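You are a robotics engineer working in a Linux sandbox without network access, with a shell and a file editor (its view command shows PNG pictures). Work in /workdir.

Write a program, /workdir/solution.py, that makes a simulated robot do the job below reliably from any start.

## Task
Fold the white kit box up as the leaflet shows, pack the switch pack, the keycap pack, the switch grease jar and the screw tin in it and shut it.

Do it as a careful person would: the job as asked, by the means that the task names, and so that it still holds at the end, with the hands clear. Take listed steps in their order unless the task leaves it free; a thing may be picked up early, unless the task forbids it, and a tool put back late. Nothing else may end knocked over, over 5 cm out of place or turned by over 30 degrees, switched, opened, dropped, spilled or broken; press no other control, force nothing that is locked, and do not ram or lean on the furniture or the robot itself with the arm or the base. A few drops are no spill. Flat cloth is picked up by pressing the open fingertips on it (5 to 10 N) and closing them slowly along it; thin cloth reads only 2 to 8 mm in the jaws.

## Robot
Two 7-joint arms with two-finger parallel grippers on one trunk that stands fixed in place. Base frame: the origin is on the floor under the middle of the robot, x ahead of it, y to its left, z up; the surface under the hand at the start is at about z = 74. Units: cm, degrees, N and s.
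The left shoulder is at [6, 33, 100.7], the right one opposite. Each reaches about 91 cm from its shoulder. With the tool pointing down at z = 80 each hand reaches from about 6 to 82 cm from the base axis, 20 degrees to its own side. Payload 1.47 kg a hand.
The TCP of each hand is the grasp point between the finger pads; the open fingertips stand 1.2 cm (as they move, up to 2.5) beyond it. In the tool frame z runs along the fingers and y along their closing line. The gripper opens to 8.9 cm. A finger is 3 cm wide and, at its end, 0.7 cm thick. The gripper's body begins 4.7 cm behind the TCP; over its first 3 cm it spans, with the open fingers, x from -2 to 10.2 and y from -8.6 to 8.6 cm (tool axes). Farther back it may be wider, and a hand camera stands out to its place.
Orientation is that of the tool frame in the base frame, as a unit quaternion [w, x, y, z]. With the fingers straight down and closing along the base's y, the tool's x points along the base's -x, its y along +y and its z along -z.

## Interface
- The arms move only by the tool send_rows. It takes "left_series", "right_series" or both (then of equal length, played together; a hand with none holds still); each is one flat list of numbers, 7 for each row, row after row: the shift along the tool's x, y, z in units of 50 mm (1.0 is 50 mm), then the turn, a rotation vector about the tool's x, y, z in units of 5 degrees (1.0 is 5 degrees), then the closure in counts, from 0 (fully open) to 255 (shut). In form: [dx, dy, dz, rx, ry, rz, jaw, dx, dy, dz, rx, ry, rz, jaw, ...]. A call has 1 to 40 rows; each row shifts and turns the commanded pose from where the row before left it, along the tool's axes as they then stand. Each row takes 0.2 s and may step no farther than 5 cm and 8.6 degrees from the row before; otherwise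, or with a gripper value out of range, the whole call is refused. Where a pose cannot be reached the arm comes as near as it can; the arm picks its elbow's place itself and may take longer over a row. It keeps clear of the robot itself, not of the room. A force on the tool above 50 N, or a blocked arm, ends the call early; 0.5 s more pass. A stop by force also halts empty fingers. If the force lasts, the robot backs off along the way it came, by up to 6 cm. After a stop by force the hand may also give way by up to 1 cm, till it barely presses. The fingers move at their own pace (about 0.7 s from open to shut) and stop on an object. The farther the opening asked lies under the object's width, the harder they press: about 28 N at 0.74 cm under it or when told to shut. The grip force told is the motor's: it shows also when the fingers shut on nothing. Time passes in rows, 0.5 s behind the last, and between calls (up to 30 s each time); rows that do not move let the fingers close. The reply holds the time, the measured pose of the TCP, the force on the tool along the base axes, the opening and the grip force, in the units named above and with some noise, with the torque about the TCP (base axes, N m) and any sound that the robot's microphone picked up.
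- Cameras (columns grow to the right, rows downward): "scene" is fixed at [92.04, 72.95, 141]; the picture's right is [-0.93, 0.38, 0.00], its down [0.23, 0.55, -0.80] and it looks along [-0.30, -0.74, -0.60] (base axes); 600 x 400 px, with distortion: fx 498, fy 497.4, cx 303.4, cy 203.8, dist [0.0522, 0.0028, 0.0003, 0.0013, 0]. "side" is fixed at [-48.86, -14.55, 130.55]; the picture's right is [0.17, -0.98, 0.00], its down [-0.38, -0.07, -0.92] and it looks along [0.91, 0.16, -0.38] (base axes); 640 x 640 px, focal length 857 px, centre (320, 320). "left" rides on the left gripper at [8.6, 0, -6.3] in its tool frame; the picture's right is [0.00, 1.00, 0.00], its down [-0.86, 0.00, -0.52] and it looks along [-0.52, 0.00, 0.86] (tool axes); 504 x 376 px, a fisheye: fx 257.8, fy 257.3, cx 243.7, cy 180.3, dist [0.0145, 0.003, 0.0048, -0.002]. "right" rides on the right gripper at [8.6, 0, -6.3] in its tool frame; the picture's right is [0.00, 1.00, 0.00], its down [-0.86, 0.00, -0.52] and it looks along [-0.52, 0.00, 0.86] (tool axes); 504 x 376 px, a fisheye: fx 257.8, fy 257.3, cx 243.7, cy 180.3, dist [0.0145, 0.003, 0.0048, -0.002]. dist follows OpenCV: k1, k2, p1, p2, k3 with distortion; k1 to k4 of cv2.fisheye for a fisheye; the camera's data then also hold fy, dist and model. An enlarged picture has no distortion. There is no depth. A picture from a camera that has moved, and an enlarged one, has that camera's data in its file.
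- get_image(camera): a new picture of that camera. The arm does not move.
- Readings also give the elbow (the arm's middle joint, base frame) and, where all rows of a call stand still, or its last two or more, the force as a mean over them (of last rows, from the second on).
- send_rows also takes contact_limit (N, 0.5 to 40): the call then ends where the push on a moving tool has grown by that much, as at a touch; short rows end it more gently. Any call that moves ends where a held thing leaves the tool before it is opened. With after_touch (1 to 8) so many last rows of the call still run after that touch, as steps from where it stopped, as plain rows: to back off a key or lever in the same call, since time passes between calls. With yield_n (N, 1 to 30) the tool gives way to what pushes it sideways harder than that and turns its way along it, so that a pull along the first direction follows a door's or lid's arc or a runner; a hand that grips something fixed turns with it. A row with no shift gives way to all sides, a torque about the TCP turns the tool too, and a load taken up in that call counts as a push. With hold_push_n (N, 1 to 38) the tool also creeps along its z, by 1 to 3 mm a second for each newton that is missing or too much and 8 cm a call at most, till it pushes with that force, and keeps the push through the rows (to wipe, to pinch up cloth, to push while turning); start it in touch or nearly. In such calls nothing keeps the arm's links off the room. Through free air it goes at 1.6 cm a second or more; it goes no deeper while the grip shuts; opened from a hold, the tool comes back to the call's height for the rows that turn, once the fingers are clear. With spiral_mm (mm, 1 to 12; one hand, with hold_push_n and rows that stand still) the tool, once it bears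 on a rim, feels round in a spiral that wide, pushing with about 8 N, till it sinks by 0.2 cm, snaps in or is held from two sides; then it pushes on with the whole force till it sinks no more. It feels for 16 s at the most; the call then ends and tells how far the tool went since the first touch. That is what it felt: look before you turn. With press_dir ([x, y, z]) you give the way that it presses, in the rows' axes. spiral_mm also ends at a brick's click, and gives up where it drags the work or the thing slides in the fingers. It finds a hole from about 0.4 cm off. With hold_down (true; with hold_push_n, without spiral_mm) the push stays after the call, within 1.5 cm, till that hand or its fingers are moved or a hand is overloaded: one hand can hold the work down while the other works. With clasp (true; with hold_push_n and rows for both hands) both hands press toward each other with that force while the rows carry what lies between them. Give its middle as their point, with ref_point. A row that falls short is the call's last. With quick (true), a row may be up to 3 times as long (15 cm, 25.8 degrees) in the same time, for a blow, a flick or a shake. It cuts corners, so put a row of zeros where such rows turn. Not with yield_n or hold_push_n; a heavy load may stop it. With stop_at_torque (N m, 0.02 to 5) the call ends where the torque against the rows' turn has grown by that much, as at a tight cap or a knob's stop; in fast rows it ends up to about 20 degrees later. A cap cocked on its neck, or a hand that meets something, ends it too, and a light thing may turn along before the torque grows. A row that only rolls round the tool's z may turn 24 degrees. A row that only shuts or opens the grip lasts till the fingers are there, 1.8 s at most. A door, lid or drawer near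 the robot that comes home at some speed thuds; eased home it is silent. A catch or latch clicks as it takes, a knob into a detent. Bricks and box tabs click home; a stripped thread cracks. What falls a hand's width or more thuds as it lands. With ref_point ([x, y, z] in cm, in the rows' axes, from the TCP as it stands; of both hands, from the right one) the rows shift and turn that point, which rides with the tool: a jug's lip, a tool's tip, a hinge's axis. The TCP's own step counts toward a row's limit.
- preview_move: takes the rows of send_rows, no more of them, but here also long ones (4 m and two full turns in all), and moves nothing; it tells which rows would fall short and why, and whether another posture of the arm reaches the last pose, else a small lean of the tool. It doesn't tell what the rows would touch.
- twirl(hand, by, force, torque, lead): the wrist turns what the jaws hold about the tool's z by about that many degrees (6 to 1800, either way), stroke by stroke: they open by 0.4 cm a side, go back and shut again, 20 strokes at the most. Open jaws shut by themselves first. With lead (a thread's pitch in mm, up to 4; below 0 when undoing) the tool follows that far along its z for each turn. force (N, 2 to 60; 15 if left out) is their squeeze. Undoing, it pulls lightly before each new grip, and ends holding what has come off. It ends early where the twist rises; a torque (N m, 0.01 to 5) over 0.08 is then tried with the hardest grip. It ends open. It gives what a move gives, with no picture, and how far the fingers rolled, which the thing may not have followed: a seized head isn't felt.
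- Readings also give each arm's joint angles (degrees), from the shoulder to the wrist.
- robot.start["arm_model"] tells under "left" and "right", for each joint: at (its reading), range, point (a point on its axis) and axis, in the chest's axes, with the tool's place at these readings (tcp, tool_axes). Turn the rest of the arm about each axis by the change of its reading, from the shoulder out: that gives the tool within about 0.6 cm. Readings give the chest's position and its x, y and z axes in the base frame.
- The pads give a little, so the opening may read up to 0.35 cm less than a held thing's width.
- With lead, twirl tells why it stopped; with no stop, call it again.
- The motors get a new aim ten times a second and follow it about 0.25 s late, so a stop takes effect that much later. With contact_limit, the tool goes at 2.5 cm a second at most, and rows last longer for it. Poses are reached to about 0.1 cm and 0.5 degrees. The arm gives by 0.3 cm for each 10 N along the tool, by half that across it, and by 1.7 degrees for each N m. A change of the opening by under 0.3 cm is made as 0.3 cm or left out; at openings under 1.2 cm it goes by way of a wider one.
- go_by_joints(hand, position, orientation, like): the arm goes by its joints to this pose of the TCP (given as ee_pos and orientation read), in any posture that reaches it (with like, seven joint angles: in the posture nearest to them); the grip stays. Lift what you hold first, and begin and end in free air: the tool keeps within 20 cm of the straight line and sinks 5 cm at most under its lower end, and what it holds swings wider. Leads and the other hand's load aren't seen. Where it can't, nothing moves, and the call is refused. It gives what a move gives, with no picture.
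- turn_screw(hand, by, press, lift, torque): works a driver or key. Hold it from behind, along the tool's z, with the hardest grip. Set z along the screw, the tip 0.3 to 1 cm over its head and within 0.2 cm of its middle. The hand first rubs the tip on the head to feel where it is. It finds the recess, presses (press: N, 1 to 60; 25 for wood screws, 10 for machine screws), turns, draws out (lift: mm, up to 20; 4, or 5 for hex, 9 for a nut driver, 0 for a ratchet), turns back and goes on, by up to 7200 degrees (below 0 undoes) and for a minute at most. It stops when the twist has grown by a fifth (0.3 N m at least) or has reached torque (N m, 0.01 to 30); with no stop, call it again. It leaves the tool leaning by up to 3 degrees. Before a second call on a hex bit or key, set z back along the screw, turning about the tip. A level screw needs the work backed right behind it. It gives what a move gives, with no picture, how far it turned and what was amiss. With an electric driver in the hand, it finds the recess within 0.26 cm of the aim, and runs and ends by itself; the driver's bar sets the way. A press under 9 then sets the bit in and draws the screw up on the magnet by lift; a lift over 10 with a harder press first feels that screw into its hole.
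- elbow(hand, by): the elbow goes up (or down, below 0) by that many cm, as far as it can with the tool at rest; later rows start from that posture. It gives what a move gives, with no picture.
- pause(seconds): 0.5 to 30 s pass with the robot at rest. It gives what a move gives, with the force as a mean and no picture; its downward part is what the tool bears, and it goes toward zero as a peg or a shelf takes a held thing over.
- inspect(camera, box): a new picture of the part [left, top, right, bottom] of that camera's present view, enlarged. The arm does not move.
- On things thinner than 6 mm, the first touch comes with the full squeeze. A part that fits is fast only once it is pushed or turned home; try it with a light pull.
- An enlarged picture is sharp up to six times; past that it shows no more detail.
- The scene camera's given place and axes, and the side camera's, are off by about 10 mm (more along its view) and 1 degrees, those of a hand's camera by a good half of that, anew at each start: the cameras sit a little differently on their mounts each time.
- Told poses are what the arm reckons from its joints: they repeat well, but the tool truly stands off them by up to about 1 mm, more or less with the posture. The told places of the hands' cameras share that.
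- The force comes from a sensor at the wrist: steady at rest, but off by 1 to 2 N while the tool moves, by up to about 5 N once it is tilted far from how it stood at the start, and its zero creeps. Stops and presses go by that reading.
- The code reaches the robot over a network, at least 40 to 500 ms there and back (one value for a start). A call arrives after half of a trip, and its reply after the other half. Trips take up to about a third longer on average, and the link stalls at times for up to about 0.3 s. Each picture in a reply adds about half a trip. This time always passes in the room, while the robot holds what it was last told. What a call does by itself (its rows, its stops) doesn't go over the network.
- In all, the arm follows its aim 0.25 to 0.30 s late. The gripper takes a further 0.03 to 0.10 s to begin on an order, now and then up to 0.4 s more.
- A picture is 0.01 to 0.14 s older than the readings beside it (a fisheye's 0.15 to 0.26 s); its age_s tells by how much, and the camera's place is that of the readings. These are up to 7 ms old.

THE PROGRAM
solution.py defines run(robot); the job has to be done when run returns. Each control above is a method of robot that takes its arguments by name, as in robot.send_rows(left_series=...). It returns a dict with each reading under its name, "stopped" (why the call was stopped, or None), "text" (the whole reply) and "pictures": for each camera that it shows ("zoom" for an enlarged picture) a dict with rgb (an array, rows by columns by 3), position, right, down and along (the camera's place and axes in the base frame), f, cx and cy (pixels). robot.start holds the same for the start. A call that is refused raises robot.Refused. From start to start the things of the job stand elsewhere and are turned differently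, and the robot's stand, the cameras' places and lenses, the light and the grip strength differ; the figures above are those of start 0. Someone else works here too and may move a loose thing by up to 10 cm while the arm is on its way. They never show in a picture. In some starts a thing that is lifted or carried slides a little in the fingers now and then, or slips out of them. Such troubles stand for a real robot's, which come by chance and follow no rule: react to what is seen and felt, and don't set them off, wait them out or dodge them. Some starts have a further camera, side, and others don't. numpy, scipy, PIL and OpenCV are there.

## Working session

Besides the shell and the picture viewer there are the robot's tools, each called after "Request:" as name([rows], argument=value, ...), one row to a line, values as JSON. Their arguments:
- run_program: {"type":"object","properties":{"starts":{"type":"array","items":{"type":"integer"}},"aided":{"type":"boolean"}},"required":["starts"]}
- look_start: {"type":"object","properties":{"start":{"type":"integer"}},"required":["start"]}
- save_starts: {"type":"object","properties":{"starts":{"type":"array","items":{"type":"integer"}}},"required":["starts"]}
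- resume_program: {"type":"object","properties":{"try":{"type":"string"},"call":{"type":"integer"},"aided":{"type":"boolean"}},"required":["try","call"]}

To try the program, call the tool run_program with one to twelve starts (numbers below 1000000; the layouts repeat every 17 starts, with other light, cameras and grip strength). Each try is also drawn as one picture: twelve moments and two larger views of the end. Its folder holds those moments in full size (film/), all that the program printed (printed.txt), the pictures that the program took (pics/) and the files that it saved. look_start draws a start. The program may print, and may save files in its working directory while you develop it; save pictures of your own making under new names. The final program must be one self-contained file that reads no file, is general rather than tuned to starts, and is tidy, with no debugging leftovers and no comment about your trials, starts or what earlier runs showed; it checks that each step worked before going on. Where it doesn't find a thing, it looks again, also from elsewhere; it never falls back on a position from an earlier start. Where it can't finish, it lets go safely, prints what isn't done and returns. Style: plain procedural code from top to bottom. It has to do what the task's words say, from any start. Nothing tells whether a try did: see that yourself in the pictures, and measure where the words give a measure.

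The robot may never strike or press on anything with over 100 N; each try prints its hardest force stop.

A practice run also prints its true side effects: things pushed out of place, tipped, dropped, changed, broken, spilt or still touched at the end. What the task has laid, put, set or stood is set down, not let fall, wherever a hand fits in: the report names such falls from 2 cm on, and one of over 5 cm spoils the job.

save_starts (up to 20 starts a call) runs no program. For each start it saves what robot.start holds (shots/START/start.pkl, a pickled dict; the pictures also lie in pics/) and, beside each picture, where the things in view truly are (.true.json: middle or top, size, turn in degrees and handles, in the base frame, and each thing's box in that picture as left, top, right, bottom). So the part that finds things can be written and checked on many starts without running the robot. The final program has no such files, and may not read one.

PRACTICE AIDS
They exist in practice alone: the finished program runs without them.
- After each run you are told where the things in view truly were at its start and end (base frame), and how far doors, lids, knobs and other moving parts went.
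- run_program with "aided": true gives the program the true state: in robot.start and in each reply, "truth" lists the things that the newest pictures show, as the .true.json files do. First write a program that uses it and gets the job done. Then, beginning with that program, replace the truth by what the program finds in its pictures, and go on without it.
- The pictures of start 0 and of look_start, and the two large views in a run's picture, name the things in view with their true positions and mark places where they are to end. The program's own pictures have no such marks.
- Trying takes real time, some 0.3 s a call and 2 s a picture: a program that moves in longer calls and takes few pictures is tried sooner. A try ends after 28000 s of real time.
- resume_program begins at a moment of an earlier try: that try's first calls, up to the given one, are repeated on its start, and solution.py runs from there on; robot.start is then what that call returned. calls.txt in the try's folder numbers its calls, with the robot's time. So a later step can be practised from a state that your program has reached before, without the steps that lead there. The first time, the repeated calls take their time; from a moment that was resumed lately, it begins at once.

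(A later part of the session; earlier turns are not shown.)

```bash
cd /workdir; cat src/5_pack.py src/6_shut.py src/7_run.py
```

```text
# ---------------------------------------------------------------------------------- packing

def red(rgb):
    return rgb[..., 0] > 1.4 * rgb[..., 1] + 8


def yellow(rgb):
    return (np.minimum(rgb[..., 0], rgb[..., 1]) > 1.35 * rgb[..., 2] + 12) & ~red(rgb)


def white(rgb):
    return (rgb.min(axis=-1) > 100) & ~(green(rgb) | red(rgb) | yellow(rgb))


def thing(size, colour, seen, spot, camera, lengthwise=False):
    """A thing to pack: its length, width and height, the colour that it is known by and the size of that patch,
    its spot in the box, the way the hand's camera points there and whether the jaws span its length."""
    return SimpleNamespace(**locals(), round=size[0] == size[1])


THINGS = {"switch pack": thing((6.6, 3.6, 1.9), red, (6.5, 3.5), (-5.4, 0.2), V),
          "keycap pack": thing((6.2, 4.2, 1.6), yellow, (6.2, 4.2), (-0.7, 0.9), -U, True),
          "switch grease jar": thing((3.2, 3.2, 2.0), white, (2.75, 2.75), (5, -1.9), V),
          "screw tin": thing((3.8, 3.8, 1.7), white, (3.7, 3.7), (5.2, 2.3), V)}
GRIP_LOW = 0.5              # the fingertips grip a thing this far over its foot
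CARRY = WALL + 1.2          # a thing's foot is carried at this height


def on_table(points, margin):
    u, v, _ = np.moveaxis(local(points, S.table), -1, 0)
    return (u < -margin) & (v > margin) & (v < S.depth - margin)


def spot_thing(picture, name):
    """Where a picture shows a thing, as (x, y, yaw of its length); None if it doesn't."""
    item, position = THINGS[name], eye(picture)[0]
    cells = grid(position, 34, 0.1)
    mask = np.uint8(item.colour(colours(picture, cells + UP * item.size[2])))
    found = []
    for contour in cv2.findContours(cv2.morphologyEx(mask, cv2.MORPH_CLOSE, np.ones((3, 3))),
                                    cv2.RETR_LIST, cv2.CHAIN_APPROX_SIMPLE)[0]:
        shape = np.float32(0.1 * cv2.convexHull(contour)[:, 0] + cells[0, 0, :2] - position[:2])
        area = cv2.contourArea(shape)
        if area > 4 and not item.round:
            # A pack's sides show too: its footprint is what the patch covers at its top's height and on the table.
            foot = shape * np.float32(1 + item.size[2] / (position[2] - TABLE_Z - item.size[2]))
            area, shape = cv2.intersectConvexConvex(shape, foot)
        if area > 4:
            middle, sides, yaw = cv2.minAreaRect(shape)
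            misfit = np.abs(np.sort(sides)[::-1] - item.seen).sum()
            if misfit < 0.9 and (area < 0.86 * np.prod(sides)) == item.round:
                found.append((misfit, *(position[:2] + middle), yaw + 90 * (sides[1] > sides[0])))
    found = [place for _, *place in sorted(found) if on_table(place, 0)]
    return np.array(found[0]) if found else None


def find_thing(name):
    """Scans the table beside the box for a thing; returns its place and the picture that shows it."""
    for camera in (V, V - U, V + U):
        for u in (-45, -60, -30):
            picture = look("left", np.array([u, 15, 17]), camera, S.table)
            place = spot_thing(picture, name)
            if place is not None:
                return place, picture
    raise Stuck(f"the {name} was not found")


def clutter(pictures, around):
    """A square of points round a place, and how far each is from anything on the table and from anything big."""
    cells = grid(around, 40, 0.25)
    rgb = np.array([colours(picture, cells) for picture in pictures])
    taken = ~green(rgb).any(axis=0) & on_table(cells, 1)
    low = cv2.morphologyEx(np.uint8(taken), cv2.MORPH_OPEN, np.ones((5, 5)))
    tall = cv2.morphologyEx(np.uint8(taken & (rgb[..., 0] > 55).any(axis=0)), cv2.MORPH_OPEN, np.ones((25, 25)))
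    return cells, *(0.25 * cv2.distanceTransform(1 - mask, cv2.DIST_L2, 5) for mask in (low, tall))


def gripping(where, camera, lean, width, lift=0.0, back=0.0):
    """The pose with the jaws this wide round a thing at where, raised by lift and drawn back along the fingers."""
    aside = FINGER * sin(lean)
    return pose((0, 0, GRIP_LOW + (FINGER - aside) * sin(lean) + lift), leaning(-camera, lean), camera,
                (-aside, 0, tip_length(width) + back), where)


def choose_grip(name, place, pictures):
    """How a thing is best gripped: the camera's direction in its frame, the hand's lean, its width in the jaws,
    and whether it can go straight into the box like that."""
    item = THINGS[name]
    cells, low, tall = clutter(pictures, place)
    ahead = unit((placed((0, 0, 0), place) - shoulder("left")) * (1, 1, 0)) @ turn(UP, place[2])
    now = S.aim["left"][1][:, 1] @ turn(UP, place[2])

    def least(gaps, xs, ys, camera):
        spots = [x * camera + y * np.cross(UP, camera) for x in xs for y in ys]
        columns, rows, _ = np.rint((placed(spots, place) - cells[0, 0]) * 4).astype(int).T
        return gaps[rows, columns].min()

    found = []
    for angle in range(0, 360, 10):
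        camera = turn(UP, angle) @ U
        skew = 0 if item.round else abs((angle + 45) % 90 - 45)
        lengthwise = abs(sin(angle)) > 0.7
        width = item.size[0 if lengthwise else 1]
        leans = [lean for lean in (0, *range(10, 56, 5)) if reaches("left", gripping(place, camera, lean, width))
                 and reaches("left", gripping(place, camera, lean, width, CARRY))]
        if leans and skew <= (10 if lengthwise else 20) and camera @ ahead > cos(155):
            direct = leans[0] == 0 and skew == 0 and (item.round or lengthwise == item.lengthwise)
            finger = width / 2 + 1.5
            cost = (4 * (not direct) + skew / 5 + leans[0] / 10 - camera @ ahead - np.cross(camera, UP) @ now
                    + 8 * max(0, 0.9 - least(low, (-1.3, 0, 1.3), (-finger, finger), camera))
                    + 3 * max(0, 2 - least(tall, (-4, 0, 4), (-5, 5), camera))
                    + 3 * max(0, 2 - least(tall, (7, 10), (0,), camera)) * (leans[0] < 20))
            found.append((cost, angle, leans[0], width + 3 * sin(skew), direct))
    if not found:
        raise Stuck(f"the {name} is out of reach")
    _, angle, lean, width, direct = min(found)
    return SimpleNamespace(camera=turn(UP, angle) @ U, lean=lean, width=width, direct=direct)


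def take(name):
    """Picks a thing up; returns its grip and the pictures of its surroundings, or None if it was missed."""
    place, overview = find_thing(name)
    pictures = [overview]
    for _ in range(4):
        grip = choose_grip(name, place, pictures)
        wide = min(OPEN, grip.width + 2)
        over = gripping(place, grip.camera, grip.lean, wide, back=9)
        if len(pictures) > 1 and distance(S.aim["left"], over) < 4:
            break
        jaws("left", wide)
        travel("left", over, 16)
        pictures = [overview, photograph("left")]
        place = spot_thing(pictures[1], name)
        if place is None:
            return None
    else:
        return None
    move("left", [(*gripping(place, grip.camera, grip.lean, wide, back=back), wide) for back in (9, 4.5, 4.5)])
    if not move("left", [gripping(place, grip.camera, grip.lean, wide)], step=0.4, contact_limit=4):
        jaws("left", 0)
        if grip.width - 1.8 < opening("left") < grip.width + 0.8:
            grip.width = opening("left")
            if not shift("left", CARRY * UP, step=1.5, holding=True):
                return grip, pictures
        jaws("left", wide)
    move("left", [over])
    return None


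def carry(goal):
    """Takes what the left hand holds across to a pose; tells whether it is still in the jaws."""
    if move("left", route("left", S.aim["left"], goal), holding=True) == "out of reach":
        raise Stuck("a thing could not be carried to its place")
    return opening("left") > 1


def set_down(grip, where, camera, floor):
    """Lowers what the left hand holds till it stands at where, and lets it go; tells whether it did."""
    if not carry(gripping(where, camera, grip.lean, grip.width, CARRY)):
        return False
    goal = gripping(where, camera, grip.lean, grip.width, floor)
    touch("left", CARRY - floor, holding=True)
    if opening("left") > 1 and measured("left")[0][2] > goal[0][2] + 2:
        shift("left", 2 * UP)
        return False
    stood = opening("left") > 1
    jaws("left", grip.width + 1)
    shift("left", 11 * UP, step=2)
    return stood


def free_spot(pictures):
    """A clear place on the table that the left hand reaches upright, and the way from its shoulder to it."""
    cells, low, tall = clutter(pictures, S.aim["left"][0])
    ways = (cells - shoulder("left"))[..., :2]
    cost = (np.maximum(0, 9 - low) + np.maximum(0, 13 - tall) + 100 * ~on_table(cells, 6)
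            + 2 * np.maximum(0, abs(np.linalg.norm(ways, axis=2) - 55) - 12)
            + 0.02 * np.linalg.norm(cells - S.aim["left"][0], axis=2))
    best = np.unravel_index(cost.argmin(), cost.shape)
    return np.r_[cells[best][:2], np.degrees(np.arctan2(*ways[best][::-1]))]


def stow(name, grip):
    """Sets the thing in the jaws down at its spot in the box; tells whether it did."""
    def at(u, v):
        return np.r_[placed((u, v, 0), S.box)[:2], S.box[2]]

    item = THINGS[name]
    for tries in range(3):
        if not carry(gripping(at(-15, -2), item.camera, 0, grip.width, CARRY)):
            return False
        if tries or not in_place("right"):
            find_box()
            travel("left", gripping(at(*item.spot), item.camera, 0, grip.width, CARRY))
        if set_down(grip, at(*item.spot), item.camera, CARD):
            return True
    raise Stuck(f"the {name} did not go down into the box")


def pack(name):
    """Puts a thing into the box, by way of a free spot on the table if it can't be gripped right where it lies."""
    for _ in range(7):
        taken = take(name)
        if taken:
            grip, pictures = taken
            if not grip.direct:
                set_down(grip, free_spot(pictures), U, 0)
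            elif stow(name, grip):
                return
    raise Stuck(f"the {name} could not be packed")


def pack_things():
    S.lookout["left"] = (np.array([0, -2, 17]), V)
    for name in THINGS:
        find_box()
        pack(name)
    find_box()


# ---------------------------------------------------------------------------------- shutting

def ridge(wall, lid):
    """The fold between lid and flap, with the back wall and the lid at these angles to the table."""
    return BACK + 4.5 * U + 4.83 * spoke(V, wall) + 11.29 * spoke(V, lid)


def behind_lid(wall, lid, lean, width, back=3.0):
    """The pose with the jaws astride the ridge and the rear finger on the lid, that far back from it."""
    along = leaning(V, lean)
    way = along if lid < 90 - lean else -spoke(V, lid)
    point = ridge(wall, lid) + CARD / 2 * spoke(V, lid - 90) + back * way
    return (*pose(point, along, U, (0, -width / 2, tip_length(width))), width)


def astride(wall, lid, flap):
    """The same, with the front finger holding the flap bent to an angle."""
    _, across, up = -3 * spoke(V, lid) - 2.6 * spoke(V, lid + flap) + CARD / 2 * (
        spoke(V, lid - 90) - spoke(V, lid + flap - 90))
    return behind_lid(wall, lid, -np.degrees(np.arctan2(up, across)), np.hypot(across, up))


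def swing_lid_shut():
    """Swings the lid over, steers its flap in behind the front wall and presses it down."""
    first = S.angle["back wall"] - 3, S.angle["lid"] - 3
    jaws("right", OPEN)
    position, axes, _ = behind_lid(*first, 25, OPEN, 1.5)
    travel("right", (position + turn(UP, S.box[2]) @ V * 1.5, axes), 19)
    swing = [(a, a, 25, 1.5) for a in span(first[0], 61, 4)] + [
        (66, 68, 24, 1.7), (73, 77, 22, 1.9), (81, 87, 20, 2.2), (87, 96, 20, 2.5), (90, 105, 20, 2.8),
        (90, 115, 20, 3), (90, 125, 20, 3), (90, 135, 20, 3), (90, 135, 20, 3)]
    swing = [(wall, max(lid, min(wall + first[1] - first[0], 135)), *rest) for wall, lid, *rest in swing]
    tuck = ((90, 135, 72), (90, 135, 72), (88, 140, 78), (86, 145, 83), (84, 149, 87), (82, 153, 90),
            (82, 153, 90), (80, 157, 93), (79, 160, 95), (79, 163, 95), (79, 163, 95))
    for poses in ([behind_lid(wall, lid, lean, OPEN, back) for wall, lid, lean, back in swing],
                  [behind_lid(90, 135, 20, width) for width in span(OPEN, 4.8, 0.6)],
                  [astride(*angles) for angles in tuck],
                  [behind_lid(82, 165, -15, 4.2), behind_lid(84, 167, 0, 4.5), behind_lid(86, 170, 10, 4.5)]):
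        move("right", poses, step=1, degrees=4)
    move("right", [behind_lid(88, a, 10, 4.5) for a in range(172, 186, 2)], step=0.4, contact_limit=10)
    lift_off("right", 8)


def is_shut():
    """Whether the back wall stands up and the lid lies so low that the sides' cut edges show beside it."""
    picture = look("left", np.zeros(3) + 17 * UP, V)
    along = np.linspace(-1, 1, 15)[:, None]
    rims = [fold_angle(picture, lambda u: (side * u, -2.7, WALL) + 2.7 * along * V, span(9.4, 11.2, 0.05))
            for side in (1, -1)]
    return all(rims) and green(colours(picture, placed((0, 7.6, WALL) + 8 * along * U, S.box))).mean() > 0.8


def shut_lid():
    for _ in range(3):
        hold("left", np.array([-7, -5.75, WALL]), leaning((-0.6, -1, 0), 30), -V, 18, (-FINGER, 0, TIP))
        swing_lid_shut()
        let_go("left")
        if is_shut():
            return
        S.angle["lid"] = fold_angle(look("right", np.array([16, 6, 24]), U),
                                    lambda a: flap_edge(S.angle["back wall"], a), range(20, 140))
        if not S.angle["lid"]:
            break
    raise Stuck("the lid did not stay shut")


# ---------------------------------------------------------------------------------- the job

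def stand_down():
    """Sets down whatever a hand carries, lets go of the box and raises both hands."""
    for hand in S.aim:
        try:
            if S.width[hand] == 0 and opening(hand) > 1.5:
                touch(hand, tip(hand)[2] - GRIP_LOW, holding=True)
            withdraw(hand)
        except (Stuck, S.robot.Refused) as trouble:
            print(f"The {hand} hand could not be taken clear: {trouble}.")


def run(robot):
    steps = [(set_out, "find the blank"),
             (fold_right_side, "fold the right side"),
             (fold_left_side_and_ears, "fold the left side and the ears"),
             (fold_front, "roll and lock the front wall"),
             (press_left_ear, "square the left back ear"),
             (fold_wings_and_flap, "fold the lid's wings and flap"),
             (fold_back_wall, "fold the back wall"),
             (pack_things, "pack the four things"),
             (shut_lid, "shut the lid")]
    wake(robot)
    for number, (step, _) in enumerate(steps):
        try:
            step()
        except (Stuck, robot.Refused) as trouble:
            print(f"Stopped: {trouble}. Not done: {'; '.join(words for _, words in steps[number:])}.")
            stand_down()
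            return
    print("The box is folded, packed and shut.")
```

```bash
cd /workdir; cat dev/build.sh; echo ------; cat /tmp/d.py; echo ------; cat /tmp/e.py; echo ------; cat dev/resume.sh; echo -----; cat dev/lg.sh; echo -----; cat dev/ed.py; echo -----; cat dev/v.py; ls dev; nproc
```

```text
#!/bin/bash
# usage: build.sh [extra.py]  -> solution.py with tracing
cd /workdir; cat src/[0-9]_*.py $1 dev/trace.py > solution.py; python3 -c "import ast;ast.parse(open('solution.py').read())"; python3 -m pyflakes solution.py 2>/dev/null | head
------

_sp=spot_thing
def spot_thing(p,n):
    f=_sp(p,n); t=_T.get(n,{})
    say('spot',_N['calls'],n,None if f is None else f,'' if f is None or not t else f"e {f[:2]-t['centre'][:2]} yaw {(f[2]-t['yaw']+90)%180-90:.0f}",t.get('centre'),t.get('tilt')); return f
_cg=choose_grip
def choose_grip(*a):
    g=_cg(*a); say('grip',g); return g
STEPS=['set_out','fold_right_side','fold_left_side_and_ears','fold_front','press_left_ear','fold_wings_and_flap','fold_back_wall','pack_things','shut_lid']
TRACE=dict(hold=0,crease=0,prise=2,overbend=0,fold_ear=0,roll_front_wall=2,lock_front_wall=2,raise_lid=2,bring_box=0,calibrate_left=0,discover_box=0,swing_lid_shut=2,unfold_arm=0,take=1,stow=1,set_down=1,pack=0,free_spot=0,is_shut=0)
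------
STEPS=['set_out','fold_right_side','fold_left_side_and_ears','fold_front']
TRACE=dict(hold=0,crease=0,prise=0,overbend=2,fold_ear=2,roll_front_wall=4,lock_front_wall=2,bring_box=0,calibrate_left=0,discover_box=0,unfold_arm=0)
------
#!/bin/bash
# usage: resume.sh extra.py rundir:step[:code] ...
cd /workdir; python3 - "$@" <<'P'
import sys,base64,pickle
out={}
for a in sys.argv[2:]:
    run,step,*code=a.split(':',2); b=open(f'runs/{run}/state{step}.pkl','rb').read(); n=pickle.loads(b)['calls']
    t=[float(l.split()[1]) for l in open(f'runs/{run}/calls.txt') if l.split()[0]==str(n)][0]
    out[t]=(base64.b64encode(b),code[0] if code else None); print('resume',run,'call',n,'t',t)
open('/tmp/extra.py','w').write(open(sys.argv[1]).read()+f'\nSTATES={out!r}\n')
P
dev/build.sh /tmp/extra.py
-----
#!/bin/bash
# lg.sh run from to
awk -v a="$2" -v b="$3" '/^=== STEP/{k=$3} k>=a && k<=b' /workdir/runs/$1/log.txt | grep -v "search_box\|^{ \|^  { \|\^\^\|~~" | cut -c1-${4:-170}
-----
def sub(f,a,b,n=1):
    f='/workdir/src/'+[x for x in __import__('os').listdir('/workdir/src') if x.startswith(str(f))][0]
    s=open(f).read(); assert s.count(a)>=1,(f,a); open(f,'w').write(s.replace(a,b) if n==0 else s.replace(a,b,n))
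def swap(f,a,b,new):
    f='/workdir/src/'+[x for x in __import__('os').listdir('/workdir/src') if x.startswith(str(f))][0]
    s=open(f).read(); i=s.index(a); j=s.index(b,i+1) if b else len(s); open(f,'w').write(s[:i]+new+s[j:])
-----
import sys,json,glob,pickle,time; sys.path.insert(0,'/workdir/dev')
for f in sorted(glob.glob('/workdir/src/[0-9]_*.py')): exec(open(f).read())
np.set_printoptions(precision=2,suppress=True,linewidth=200)
def develop(p,h,first=None): return dict(p,hand=h,rgb=np.float32(p['rgb']*(200/tint(first or p))))
def load(f):
    import os
    p=json.load(open(f[:-4]+'.json')); p['rgb']=cv2.imread(f)[...,::-1].copy(); h=f.split('_')[-1][:-4]; g=f'{os.path.dirname(f)}/000_{h}.png'
    if getattr(S,'tint',None): return dict(p,hand=h,rgb=np.float32(p['rgb']*(200/S.tint[h])))
    return develop(p,h,dict(rgb=cv2.imread(g)[...,::-1].copy()))
def reset():
    S.mount={'left':np.zeros(6),'right':np.zeros(6)}; S.outline=blank_outline(); S.box=np.zeros(3)
def draw(p):
    im=cv2.resize(np.uint8(p['rgb'][...,::-1].clip(0,255)),None,fx=1.5,fy=1.5)
    rays,pts,ns=sightings(p,.4); m=misses(p,rays,pts,ns)
    def px(d):
        r=np.hypot(d[:,0],d[:,1]); a=np.arctan2(r,d[:,2]); s=a*np.polyval([*p['dist'][::-1],1],a*a)/r
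        return (np.c_[p['cx']+p['f']*d[:,0]*s,p['cy']+p['fy']*d[:,1]*s]+.5)*1.5
    o=np.vstack(list(S.outline.values())); pos,ax=eye(p)
    for q in px((placed(o[:,:3],S.box)-pos)@ax): cv2.circle(im,tuple(int(x) for x in q),1,(255,0,0),-1)
    for q,e in zip(px(rays),m): cv2.circle(im,tuple(int(x) for x in q),2,(0,255,0) if abs(e)<.15 else (0,0,255),-1)
    return im
def sheet(ims,cols=2):
    ims=ims+[ims[0]*0]*(-len(ims)%cols); cv2.imwrite('/workdir/dev/m.png',np.vstack([np.hstack(ims[k:k+cols]) for k in range(0,len(ims),cols)]))
def calls(run):
    run=glob.glob(f'/workdir/runs/{run}')[0]; return [int(f[-7:-4]) for f in sorted(glob.glob(run+'/p[0-9]*.pkl'))]
def state(run,n):
    ns=calls(run); run=glob.glob(f'/workdir/runs/{run}')[0]; d=pickle.load(open(f'{run}/p{n:03d}.pkl','rb')); S.box,S.mount,S.outline,S.angle=d['box'],d['mount'],d['outline'],d['angle']; S.truth=d['truth']; S.tint=d.get('tint')
    fs=sorted((f for f in glob.glob(run+'/pics/*.png') if '/000_' not in f),key=lambda f:int(f.split('/')[-1].split('_')[0]))
    return load(fs[ns.index(n)-len(ns)])
def label(im,t): cv2.putText(im,str(t),(5,20),0,.7,(0,0,255),2); return im
def raw(p,k=1): return cv2.resize(np.uint8(p['rgb'][...,::-1].clip(0,255)),None,fx=k,fy=k)
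build.sh
cams.json
ed.py
fitc.py
geom.py
k.py
lay.py
lg.sh
lib.py
m.png
mk.sh
mont.py
o2.py
o3.py
o4.py
ortho.py
resume.sh
scenes0.png
scenes1.png
summ.py
tab.py
tables.json
trace.py
v.py
2
```

```bash
cd /workdir; ls runs | tail -30; cat dev/trace.py 2>/dev/null | head -150
```

```text
053_start1
054_start4
054_start7
055_start1
055_start13
055_start4
055_start6
056_start6
057_start1
057_start13
057_start4
057_start6
058_start1
059_start1
059_start13
059_start15
059_start4
060_start1
060_start13
060_start4
060_start6
061_start6
062_start1
062_start13
062_start4
062_start8
063_start1
063_start13
063_start4
063_start6


# ---- dev tracing
import time as _time, traceback as _tb, json as _json, pickle as _pickle
_log=open('log.txt','w'); _T={}; _D=[0]; _t0=_time.time(); _N=dict(calls=0,pics=0)
np.set_printoptions(precision=2,suppress=True,linewidth=200)
def say(*a): print('  '*_D[0]+' '.join(str(x) for x in a),file=_log); _log.flush()
def _short(n): return ''.join(w[0] for w in n[14:].split())
def _angles(): return ' '.join(f"{_short(n)}{'=' if t.get('seen',0)>=_N['calls']-1 else '~'}{t['now']:.0f}" for n,t in sorted(_T.items()) if 'now' in t and abs(t['now'])>.5)
def _boxerr():
    b=_T.get('white kit box')
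    if not b: return ''
    d=local([*b['centre'][:2],74],S.box); return f"err({d[0]:.2f},{d[1]:.2f},{(b['yaw']-S.box[2]+180)%360-180:.1f})"
def _strip():
    g=lambda n,k: np.round(local(np.ravel(_T['white kit box'+n][k])[:3],S.box)[1:],1).tolist()
    try: return f" | box{g('','centre')} t{_T['white kit box']['tilt']} wt{g(' wall top','pivot')} iw{g(' inner wall','pivot')} h{g(' inner wall','handles')}"
    except KeyError: return ''
class _Robot:
    def __init__(s,r): s.r=r; s.start=r.start; s.Refused=r.Refused; s.note(r.start)
    def note(s,r):
        for t in r.get('truth') or []: _T[t['name']]=dict(t,seen=_N['calls'])
    def __getattr__(s,n):
        def f(**k):
            r=getattr(s.r,n)(**k); s.note(r); _N['calls']+=1
            if n=='get_image':
                _N['pics']+=1; _pickle.dump(dict(box=S.box,mount=S.mount,truth=dict(_T),outline=getattr(S,'outline',None),angle=getattr(S,'angle',None),tint=S.tint),open(f"p{_N['calls']:03d}.pkl",'wb'))
            ex=[l for l in r['text'].split('\n') if l and not l.startswith(('time_s','left_','right_','chest','left joints','right joints','stops so far')) and 'as much as was asked' not in l and 'hardest press of' not in l] if n!='get_image' else []
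            if ex: say('>>',_N['calls'],[e[:260] for e in ex])
            if n=='send_rows' and _V:
                h='left' if 'left_series' in k else 'right'; S.reply=r
                say('.',_N['calls'],h[0],len(k[h+'_series'])//7,'tip',tip(h),'F',force(h),'w',opening(h),_angles() if _V==2 else np.round(r[h+'_joint angles']).astype(int).tolist() if _V==3 else _angles()+_strip() if _V==4 else '')
            return r
        return f
_V=0
def _trace(name,verbose=None):
    f=globals()[name]
    def g(*a,**k):
        global _V
        v=_V
        if verbose is not None: _V=verbose
        tag=name+' '+' '.join(str(x) for x in a if isinstance(x,(str,int)))
        if verbose is not None: say('{',tag,'call',_N['calls'],'t',S.reply['time_s'])
        _D[0]+=1
        try: r=f(*a,**k)
        finally: _D[0]-=1; _V=v
        if name=='fit_box': say('fit',_N['calls'],r.round().astype(int).tolist(),S.box,_boxerr())
        elif name=='fold_angle': say('angle',_N['calls'],r,'|',_angles())
        elif name=='bear_down': say('bear',a[0],'tip',tip(a[0]),'F',force(a[0]),'q',S.reply[a[0]+'_joint angles'])
        else: say('}',tag,'->',r if isinstance(r,(bool,np.bool_,str,np.ndarray)) else '','call',_N['calls'],'t',S.reply['time_s'],_angles() if verbose is not None else '')
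        return r
    globals()[name]=g
for _n in ('fit_box','fold_angle','bear_down','work_place','search_box'): _trace(_n)
for _n,_v in TRACE.items(): _trace(_n,_v)
def run(robot):
    import base64
    r=_Robot(robot); first=0
    try:
        if robot.start['time_s']>0:
            STATE,code=STATES[min(STATES,key=lambda t:abs(t-robot.start['time_s']))]
            d=_pickle.loads(base64.b64decode(STATE))
            if code: STEPS[d['step']:]=code.split('|')
            first=d.pop('step'); _T.update(d.pop('truth')); vars(S).update(d); S.robot,S.reply=r,robot.start; _N['calls']=S.__dict__.pop('calls')
        else: wake(r)
        for k,name in list(enumerate(STEPS))[first:]:
            if k>first:
                S.reply=r.pause(seconds=.5)
                _pickle.dump(dict({a:b for a,b in vars(S).items() if a not in('robot','reply')},step=k,truth=_T,calls=_N['calls']),open(f'state{k}.pkl','wb'))
            say('=== STEP',k,name,'call',_N['calls'],'t',S.reply['time_s'])
            exec(name+'()' if name.isidentifier() else name,globals())
    except Exception: say(_tb.format_exc()[-700:])
    say('END',_N,'t',S.reply['time_s'],'real',round(_time.time()-_t0),_angles())
```

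```bash
cd /workdir; dev/lg.sh 063_start6 1 1 230 | head -70; echo; dev/lg.sh 063_start4 1 1 230 | head -50
```

```text
=== STEP 1 fold_right_side call 20 t 43.7
  fit 22 [[51, 35]] [  41.41   -9.15 -145.64] err(0.06,-0.11,-0.4)
  } unfold_arm left ->  call 26 t 58.2 
  bear left tip [-4.63  0.06  0.57] F [ 0.79  1.52 24.7 ] q [26.8, 31.7, 15.0, 111.8, 11.6, 34.7, 63.7]
  fit 32 [[51, 36]] [  41.41   -9.15 -145.64] err(0.07,-0.10,-0.4)
} hold left 28 ->  call 32 t 69.3 
    { unfold_arm right call 34 t 75.5
    } unfold_arm right ->  call 35 t 76.6 
  } prise right 0 -> True call 41 t 92.8 rs=22
    . 42 r 1 tip [17.36 -0.    0.43] F [-0.14 -0.03 -0.2 ] w 0.0 rs=22
    >> 43 ['stopped in row 31 (right hand): the force on the tool passed its limit at 54 N (the readings are from after the stop); the commanded pose is now the measured one']
    . 43 r 33 tip [7.96 0.08 2.36] F [ 3.38 -0.01  6.6 ] w 0.0 rbe=-38 rfe=-38 rs=149
  fit 48 [[27, 34]] [  41.71   -8.95 -145.57] err(0.07,-0.10,-0.4)
  bear left tip [-4.56  0.03  0.58] F [ 0.82  1.38 25.2 ] q [26.8, 31.9, 14.5, 111.3, 12.0, 35.4, 62.6]
  fit 54 [[27, 34]] [  41.74   -8.94 -145.56] err(0.09,-0.11,-0.4)
} hold left 28 ->  call 54 t 120.5 rbe~-17 rfe~-17 rs=78
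  } unfold_arm right ->  call 57 t 127.7 rbe~-17 rfe~-17 rs=78
    . 59 r 5 tip [17.33 -0.05  0.44] F [-0.25 -0.19 -0.1 ] w 0.0 rbe=-17 rfe=-17 rs=78
    >> 60 ['stopped in row 33 (right hand): the force on the tool passed its limit at 58 N (the readings are from after the stop); the commanded pose is now the measured one']
    . 60 r 33 tip [7.53 0.06 1.61] F [ 7.69  0.43 13.7 ] w 0.0 rbe=-78 rfe=-78 rs=161
  fit 65 [[27, 34]] [  42.12   -8.78 -145.88] err(0.11,-0.05,-0.1)
  bear left tip [-4.53  0.05  0.58] F [ 0.71  2.66 23.3 ] q [26.9, 32.1, 14.1, 110.8, 12.4, 35.5, 62.0]
  fit 70 [[27, 34]] [  42.11   -8.8  -145.85] err(0.09,-0.06,-0.1)
} hold left 28 ->  call 70 t 158.3 rbe~-39 rfe~-39 rs=87
  } unfold_arm right ->  call 73 t 164.8 rbe~-39 rfe~-39 rs=87
    . 75 r 5 tip [17.34 -0.03  0.45] F [ 0.25 -0.53 -0.3 ] w 0.0 rbe=-39 rfe=-39 rs=87
    >> 76 ['stopped in row 33 (right hand): the force on the tool passed its limit at 54 N (the readings are from after the stop); the commanded pose is now the measured one']
    . 76 r 33 tip [7.65 0.09 1.67] F [ 5.25  1.15 10.9 ] w 0.0 rbe=-77 rfe=-77 rs=160
  fit 82 [[25, 34]] [  42.39   -8.72 -146.05] err(0.06,-0.07,0.1)
  bear left tip [-4.61 -0.09  0.59] F [ 0.61 -0.17 26.1 ] q [27.1, 32.2, 13.6, 110.6, 12.7, 35.7, 61.0]
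  fit 87 [[26, 34]] [  42.36   -8.75 -146.02] err(0.02,-0.08,0.0)
} hold left 28 ->  call 87 t 196.6 rbe~-41 rfe~-41 rs=91
  } unfold_arm right ->  call 90 t 203.1 rbe~-41 rfe~-41 rs=91
    . 92 r 5 tip [17.37  0.01  0.44] F [-0.11 -0.17 -0.2 ] w 0.0 rbe=-41 rfe=-41 rs=91
    >> 93 ['stopped in row 33 (right hand): the force on the tool passed its limit at 52 N (the readings are from after the stop); the commanded pose is now the measured one']
    . 93 r 33 tip [7.84 0.04 1.6 ] F [ 9.9  -0.52 14.2 ] w 0.0 rbe=-79 rfe=-79 rs=161
Traceback (most recent call last):
  File "solution.py", line 1352, in run
    exec(name+'()' if name.isidentifier() else name,globals())
  File "<string>", line 1, in <module>
  File "solution.py", line 932, in fold_right_side
    while_held(on_base(-1), (crease, "right", "right side"))
  File "solution.py", line 633, in while_held
    raise Stuck(f"the {name} did not stay as it was folded")
<run_path>.Stuck: the right side did not stay as it was folded

END {'calls': 97, 'pics': 13} t 223.8 real 339 rbe~-43 rfe~-43 rs=93

=== STEP 1 fold_right_side call 26 t 43.4
  fit 28 [[67, 38]] [  44.68  -11.13 -137.88] err(-0.04,-0.00,-0.1)
  } unfold_arm left ->  call 32 t 58.0 
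  bear left tip [-4.64  0.09  0.59] F [ 0.88  2.31 24.1 ] q [26.5, 35.5, 15.0, 106.0, 9.9, 34.7, 71.8]
  fit 37 [[66, 40]] [  44.67  -11.12 -137.82] err(-0.04,0.00,-0.2)
} hold left 28 ->  call 37 t 68.0 
    { unfold_arm right call 39 t 74.5
    } unfold_arm right ->  call 40 t 75.5 
    >> 45 ['stopped in row 8 (right hand): the force on the tool passed its limit at 50 N (the readings are from after the stop); the commanded pose is now the measured one']
  fit 50 [[66, 39]] [  44.7   -11.12 -137.83] err(-0.01,-0.01,-0.2)
  bear left tip [-4.55  0.18  0.6 ] F [ 0.81  2.23 23.8 ] q [27.1, 35.6, 14.4, 105.6, 10.6, 35.1, 71.4]
  fit 55 [[66, 39]] [  44.69  -11.11 -137.83] err(-0.02,0.00,-0.2)
} hold left 28 ->  call 55 t 104.9 
    { unfold_arm right call 57 t 112.1
    } unfold_arm right ->  call 58 t 113.1 
    >> 62 ['stopped in row 8 (right hand): the force on the tool passed its limit at 50 N (the readings are from after the stop); the commanded pose is now the measured one']
  fit 67 [[66, 39]] [  44.68  -11.14 -137.82] err(-0.04,-0.01,-0.2)
  bear left tip [-4.58  0.1   0.6 ] F [ 0.55  1.8  23.5 ] q [27.4, 35.5, 14.0, 105.7, 11.3, 35.2, 70.8]
  fit 73 [[65, 38]] [  44.71  -11.13 -137.85] err(-0.02,-0.03,-0.2)
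} hold left 28 ->  call 73 t 143.4 
    { unfold_arm right call 75 t 149.9
    } unfold_arm right ->  call 76 t 151.0 
    >> 80 ['stopped in row 8 (right hand): the force on the tool passed its limit at 50 N (the readings are from after the stop); the commanded pose is now the measured one']
  fit 86 [[63, 36]] [  44.68  -11.13 -137.88] err(-0.04,-0.01,-0.1)
  bear left tip [-4.62  0.05  0.59] F [ 0.85  1.39 23.6 ] q [28.0, 35.3, 13.3, 105.8, 11.6, 35.1, 70.4]
  fit 92 [[64, 40]] [  44.67  -11.15 -137.83] err(-0.05,-0.02,-0.2)
} hold left 28 ->  call 92 t 181.5 
    { unfold_arm right call 94 t 187.9
    } unfold_arm right ->  call 95 t 188.9 
  } prise right 3 -> True call 101 t 205.6 rs=23
    . 102 r 1 tip [17.37 -0.04  0.4 ] F [-0.22  0.2   0.5 ] w 0.0 rs=23
    . 103 r 33 tip [ 8.03 -0.03  1.45] F [19.53 -2.56 30.7 ] w 0.0 rbe=-79 rfe=-79 rs=162
    . 104 r 11 tip [13.92 -0.01  2.8 ] F [ 0.08 -0.21  0.4 ] w 0.0 rbe=-39 rfe=-39 rs=86
  } overbend right ->  call 104 t 216.9 rbe=-39 rfe=-39 rs=86
  angle 107 86 | rbe=-39 rfe=-39 rs=86
} crease right right side 3 -> True call 107 t 220.2 rbe=-39 rfe=-39 rs=86
  fit 113 [[26, 34]] [  44.68  -11.1  -137.8 ] err(-0.08,-0.06,-0.2)
  fit 125 [[27, 34]] [  35.12   -7.47 -131.19] err(0.04,0.00,0.2)
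} bring_box  ->  call 125 t 260.0 rbe=-39 rfe=-39 rs=86
```

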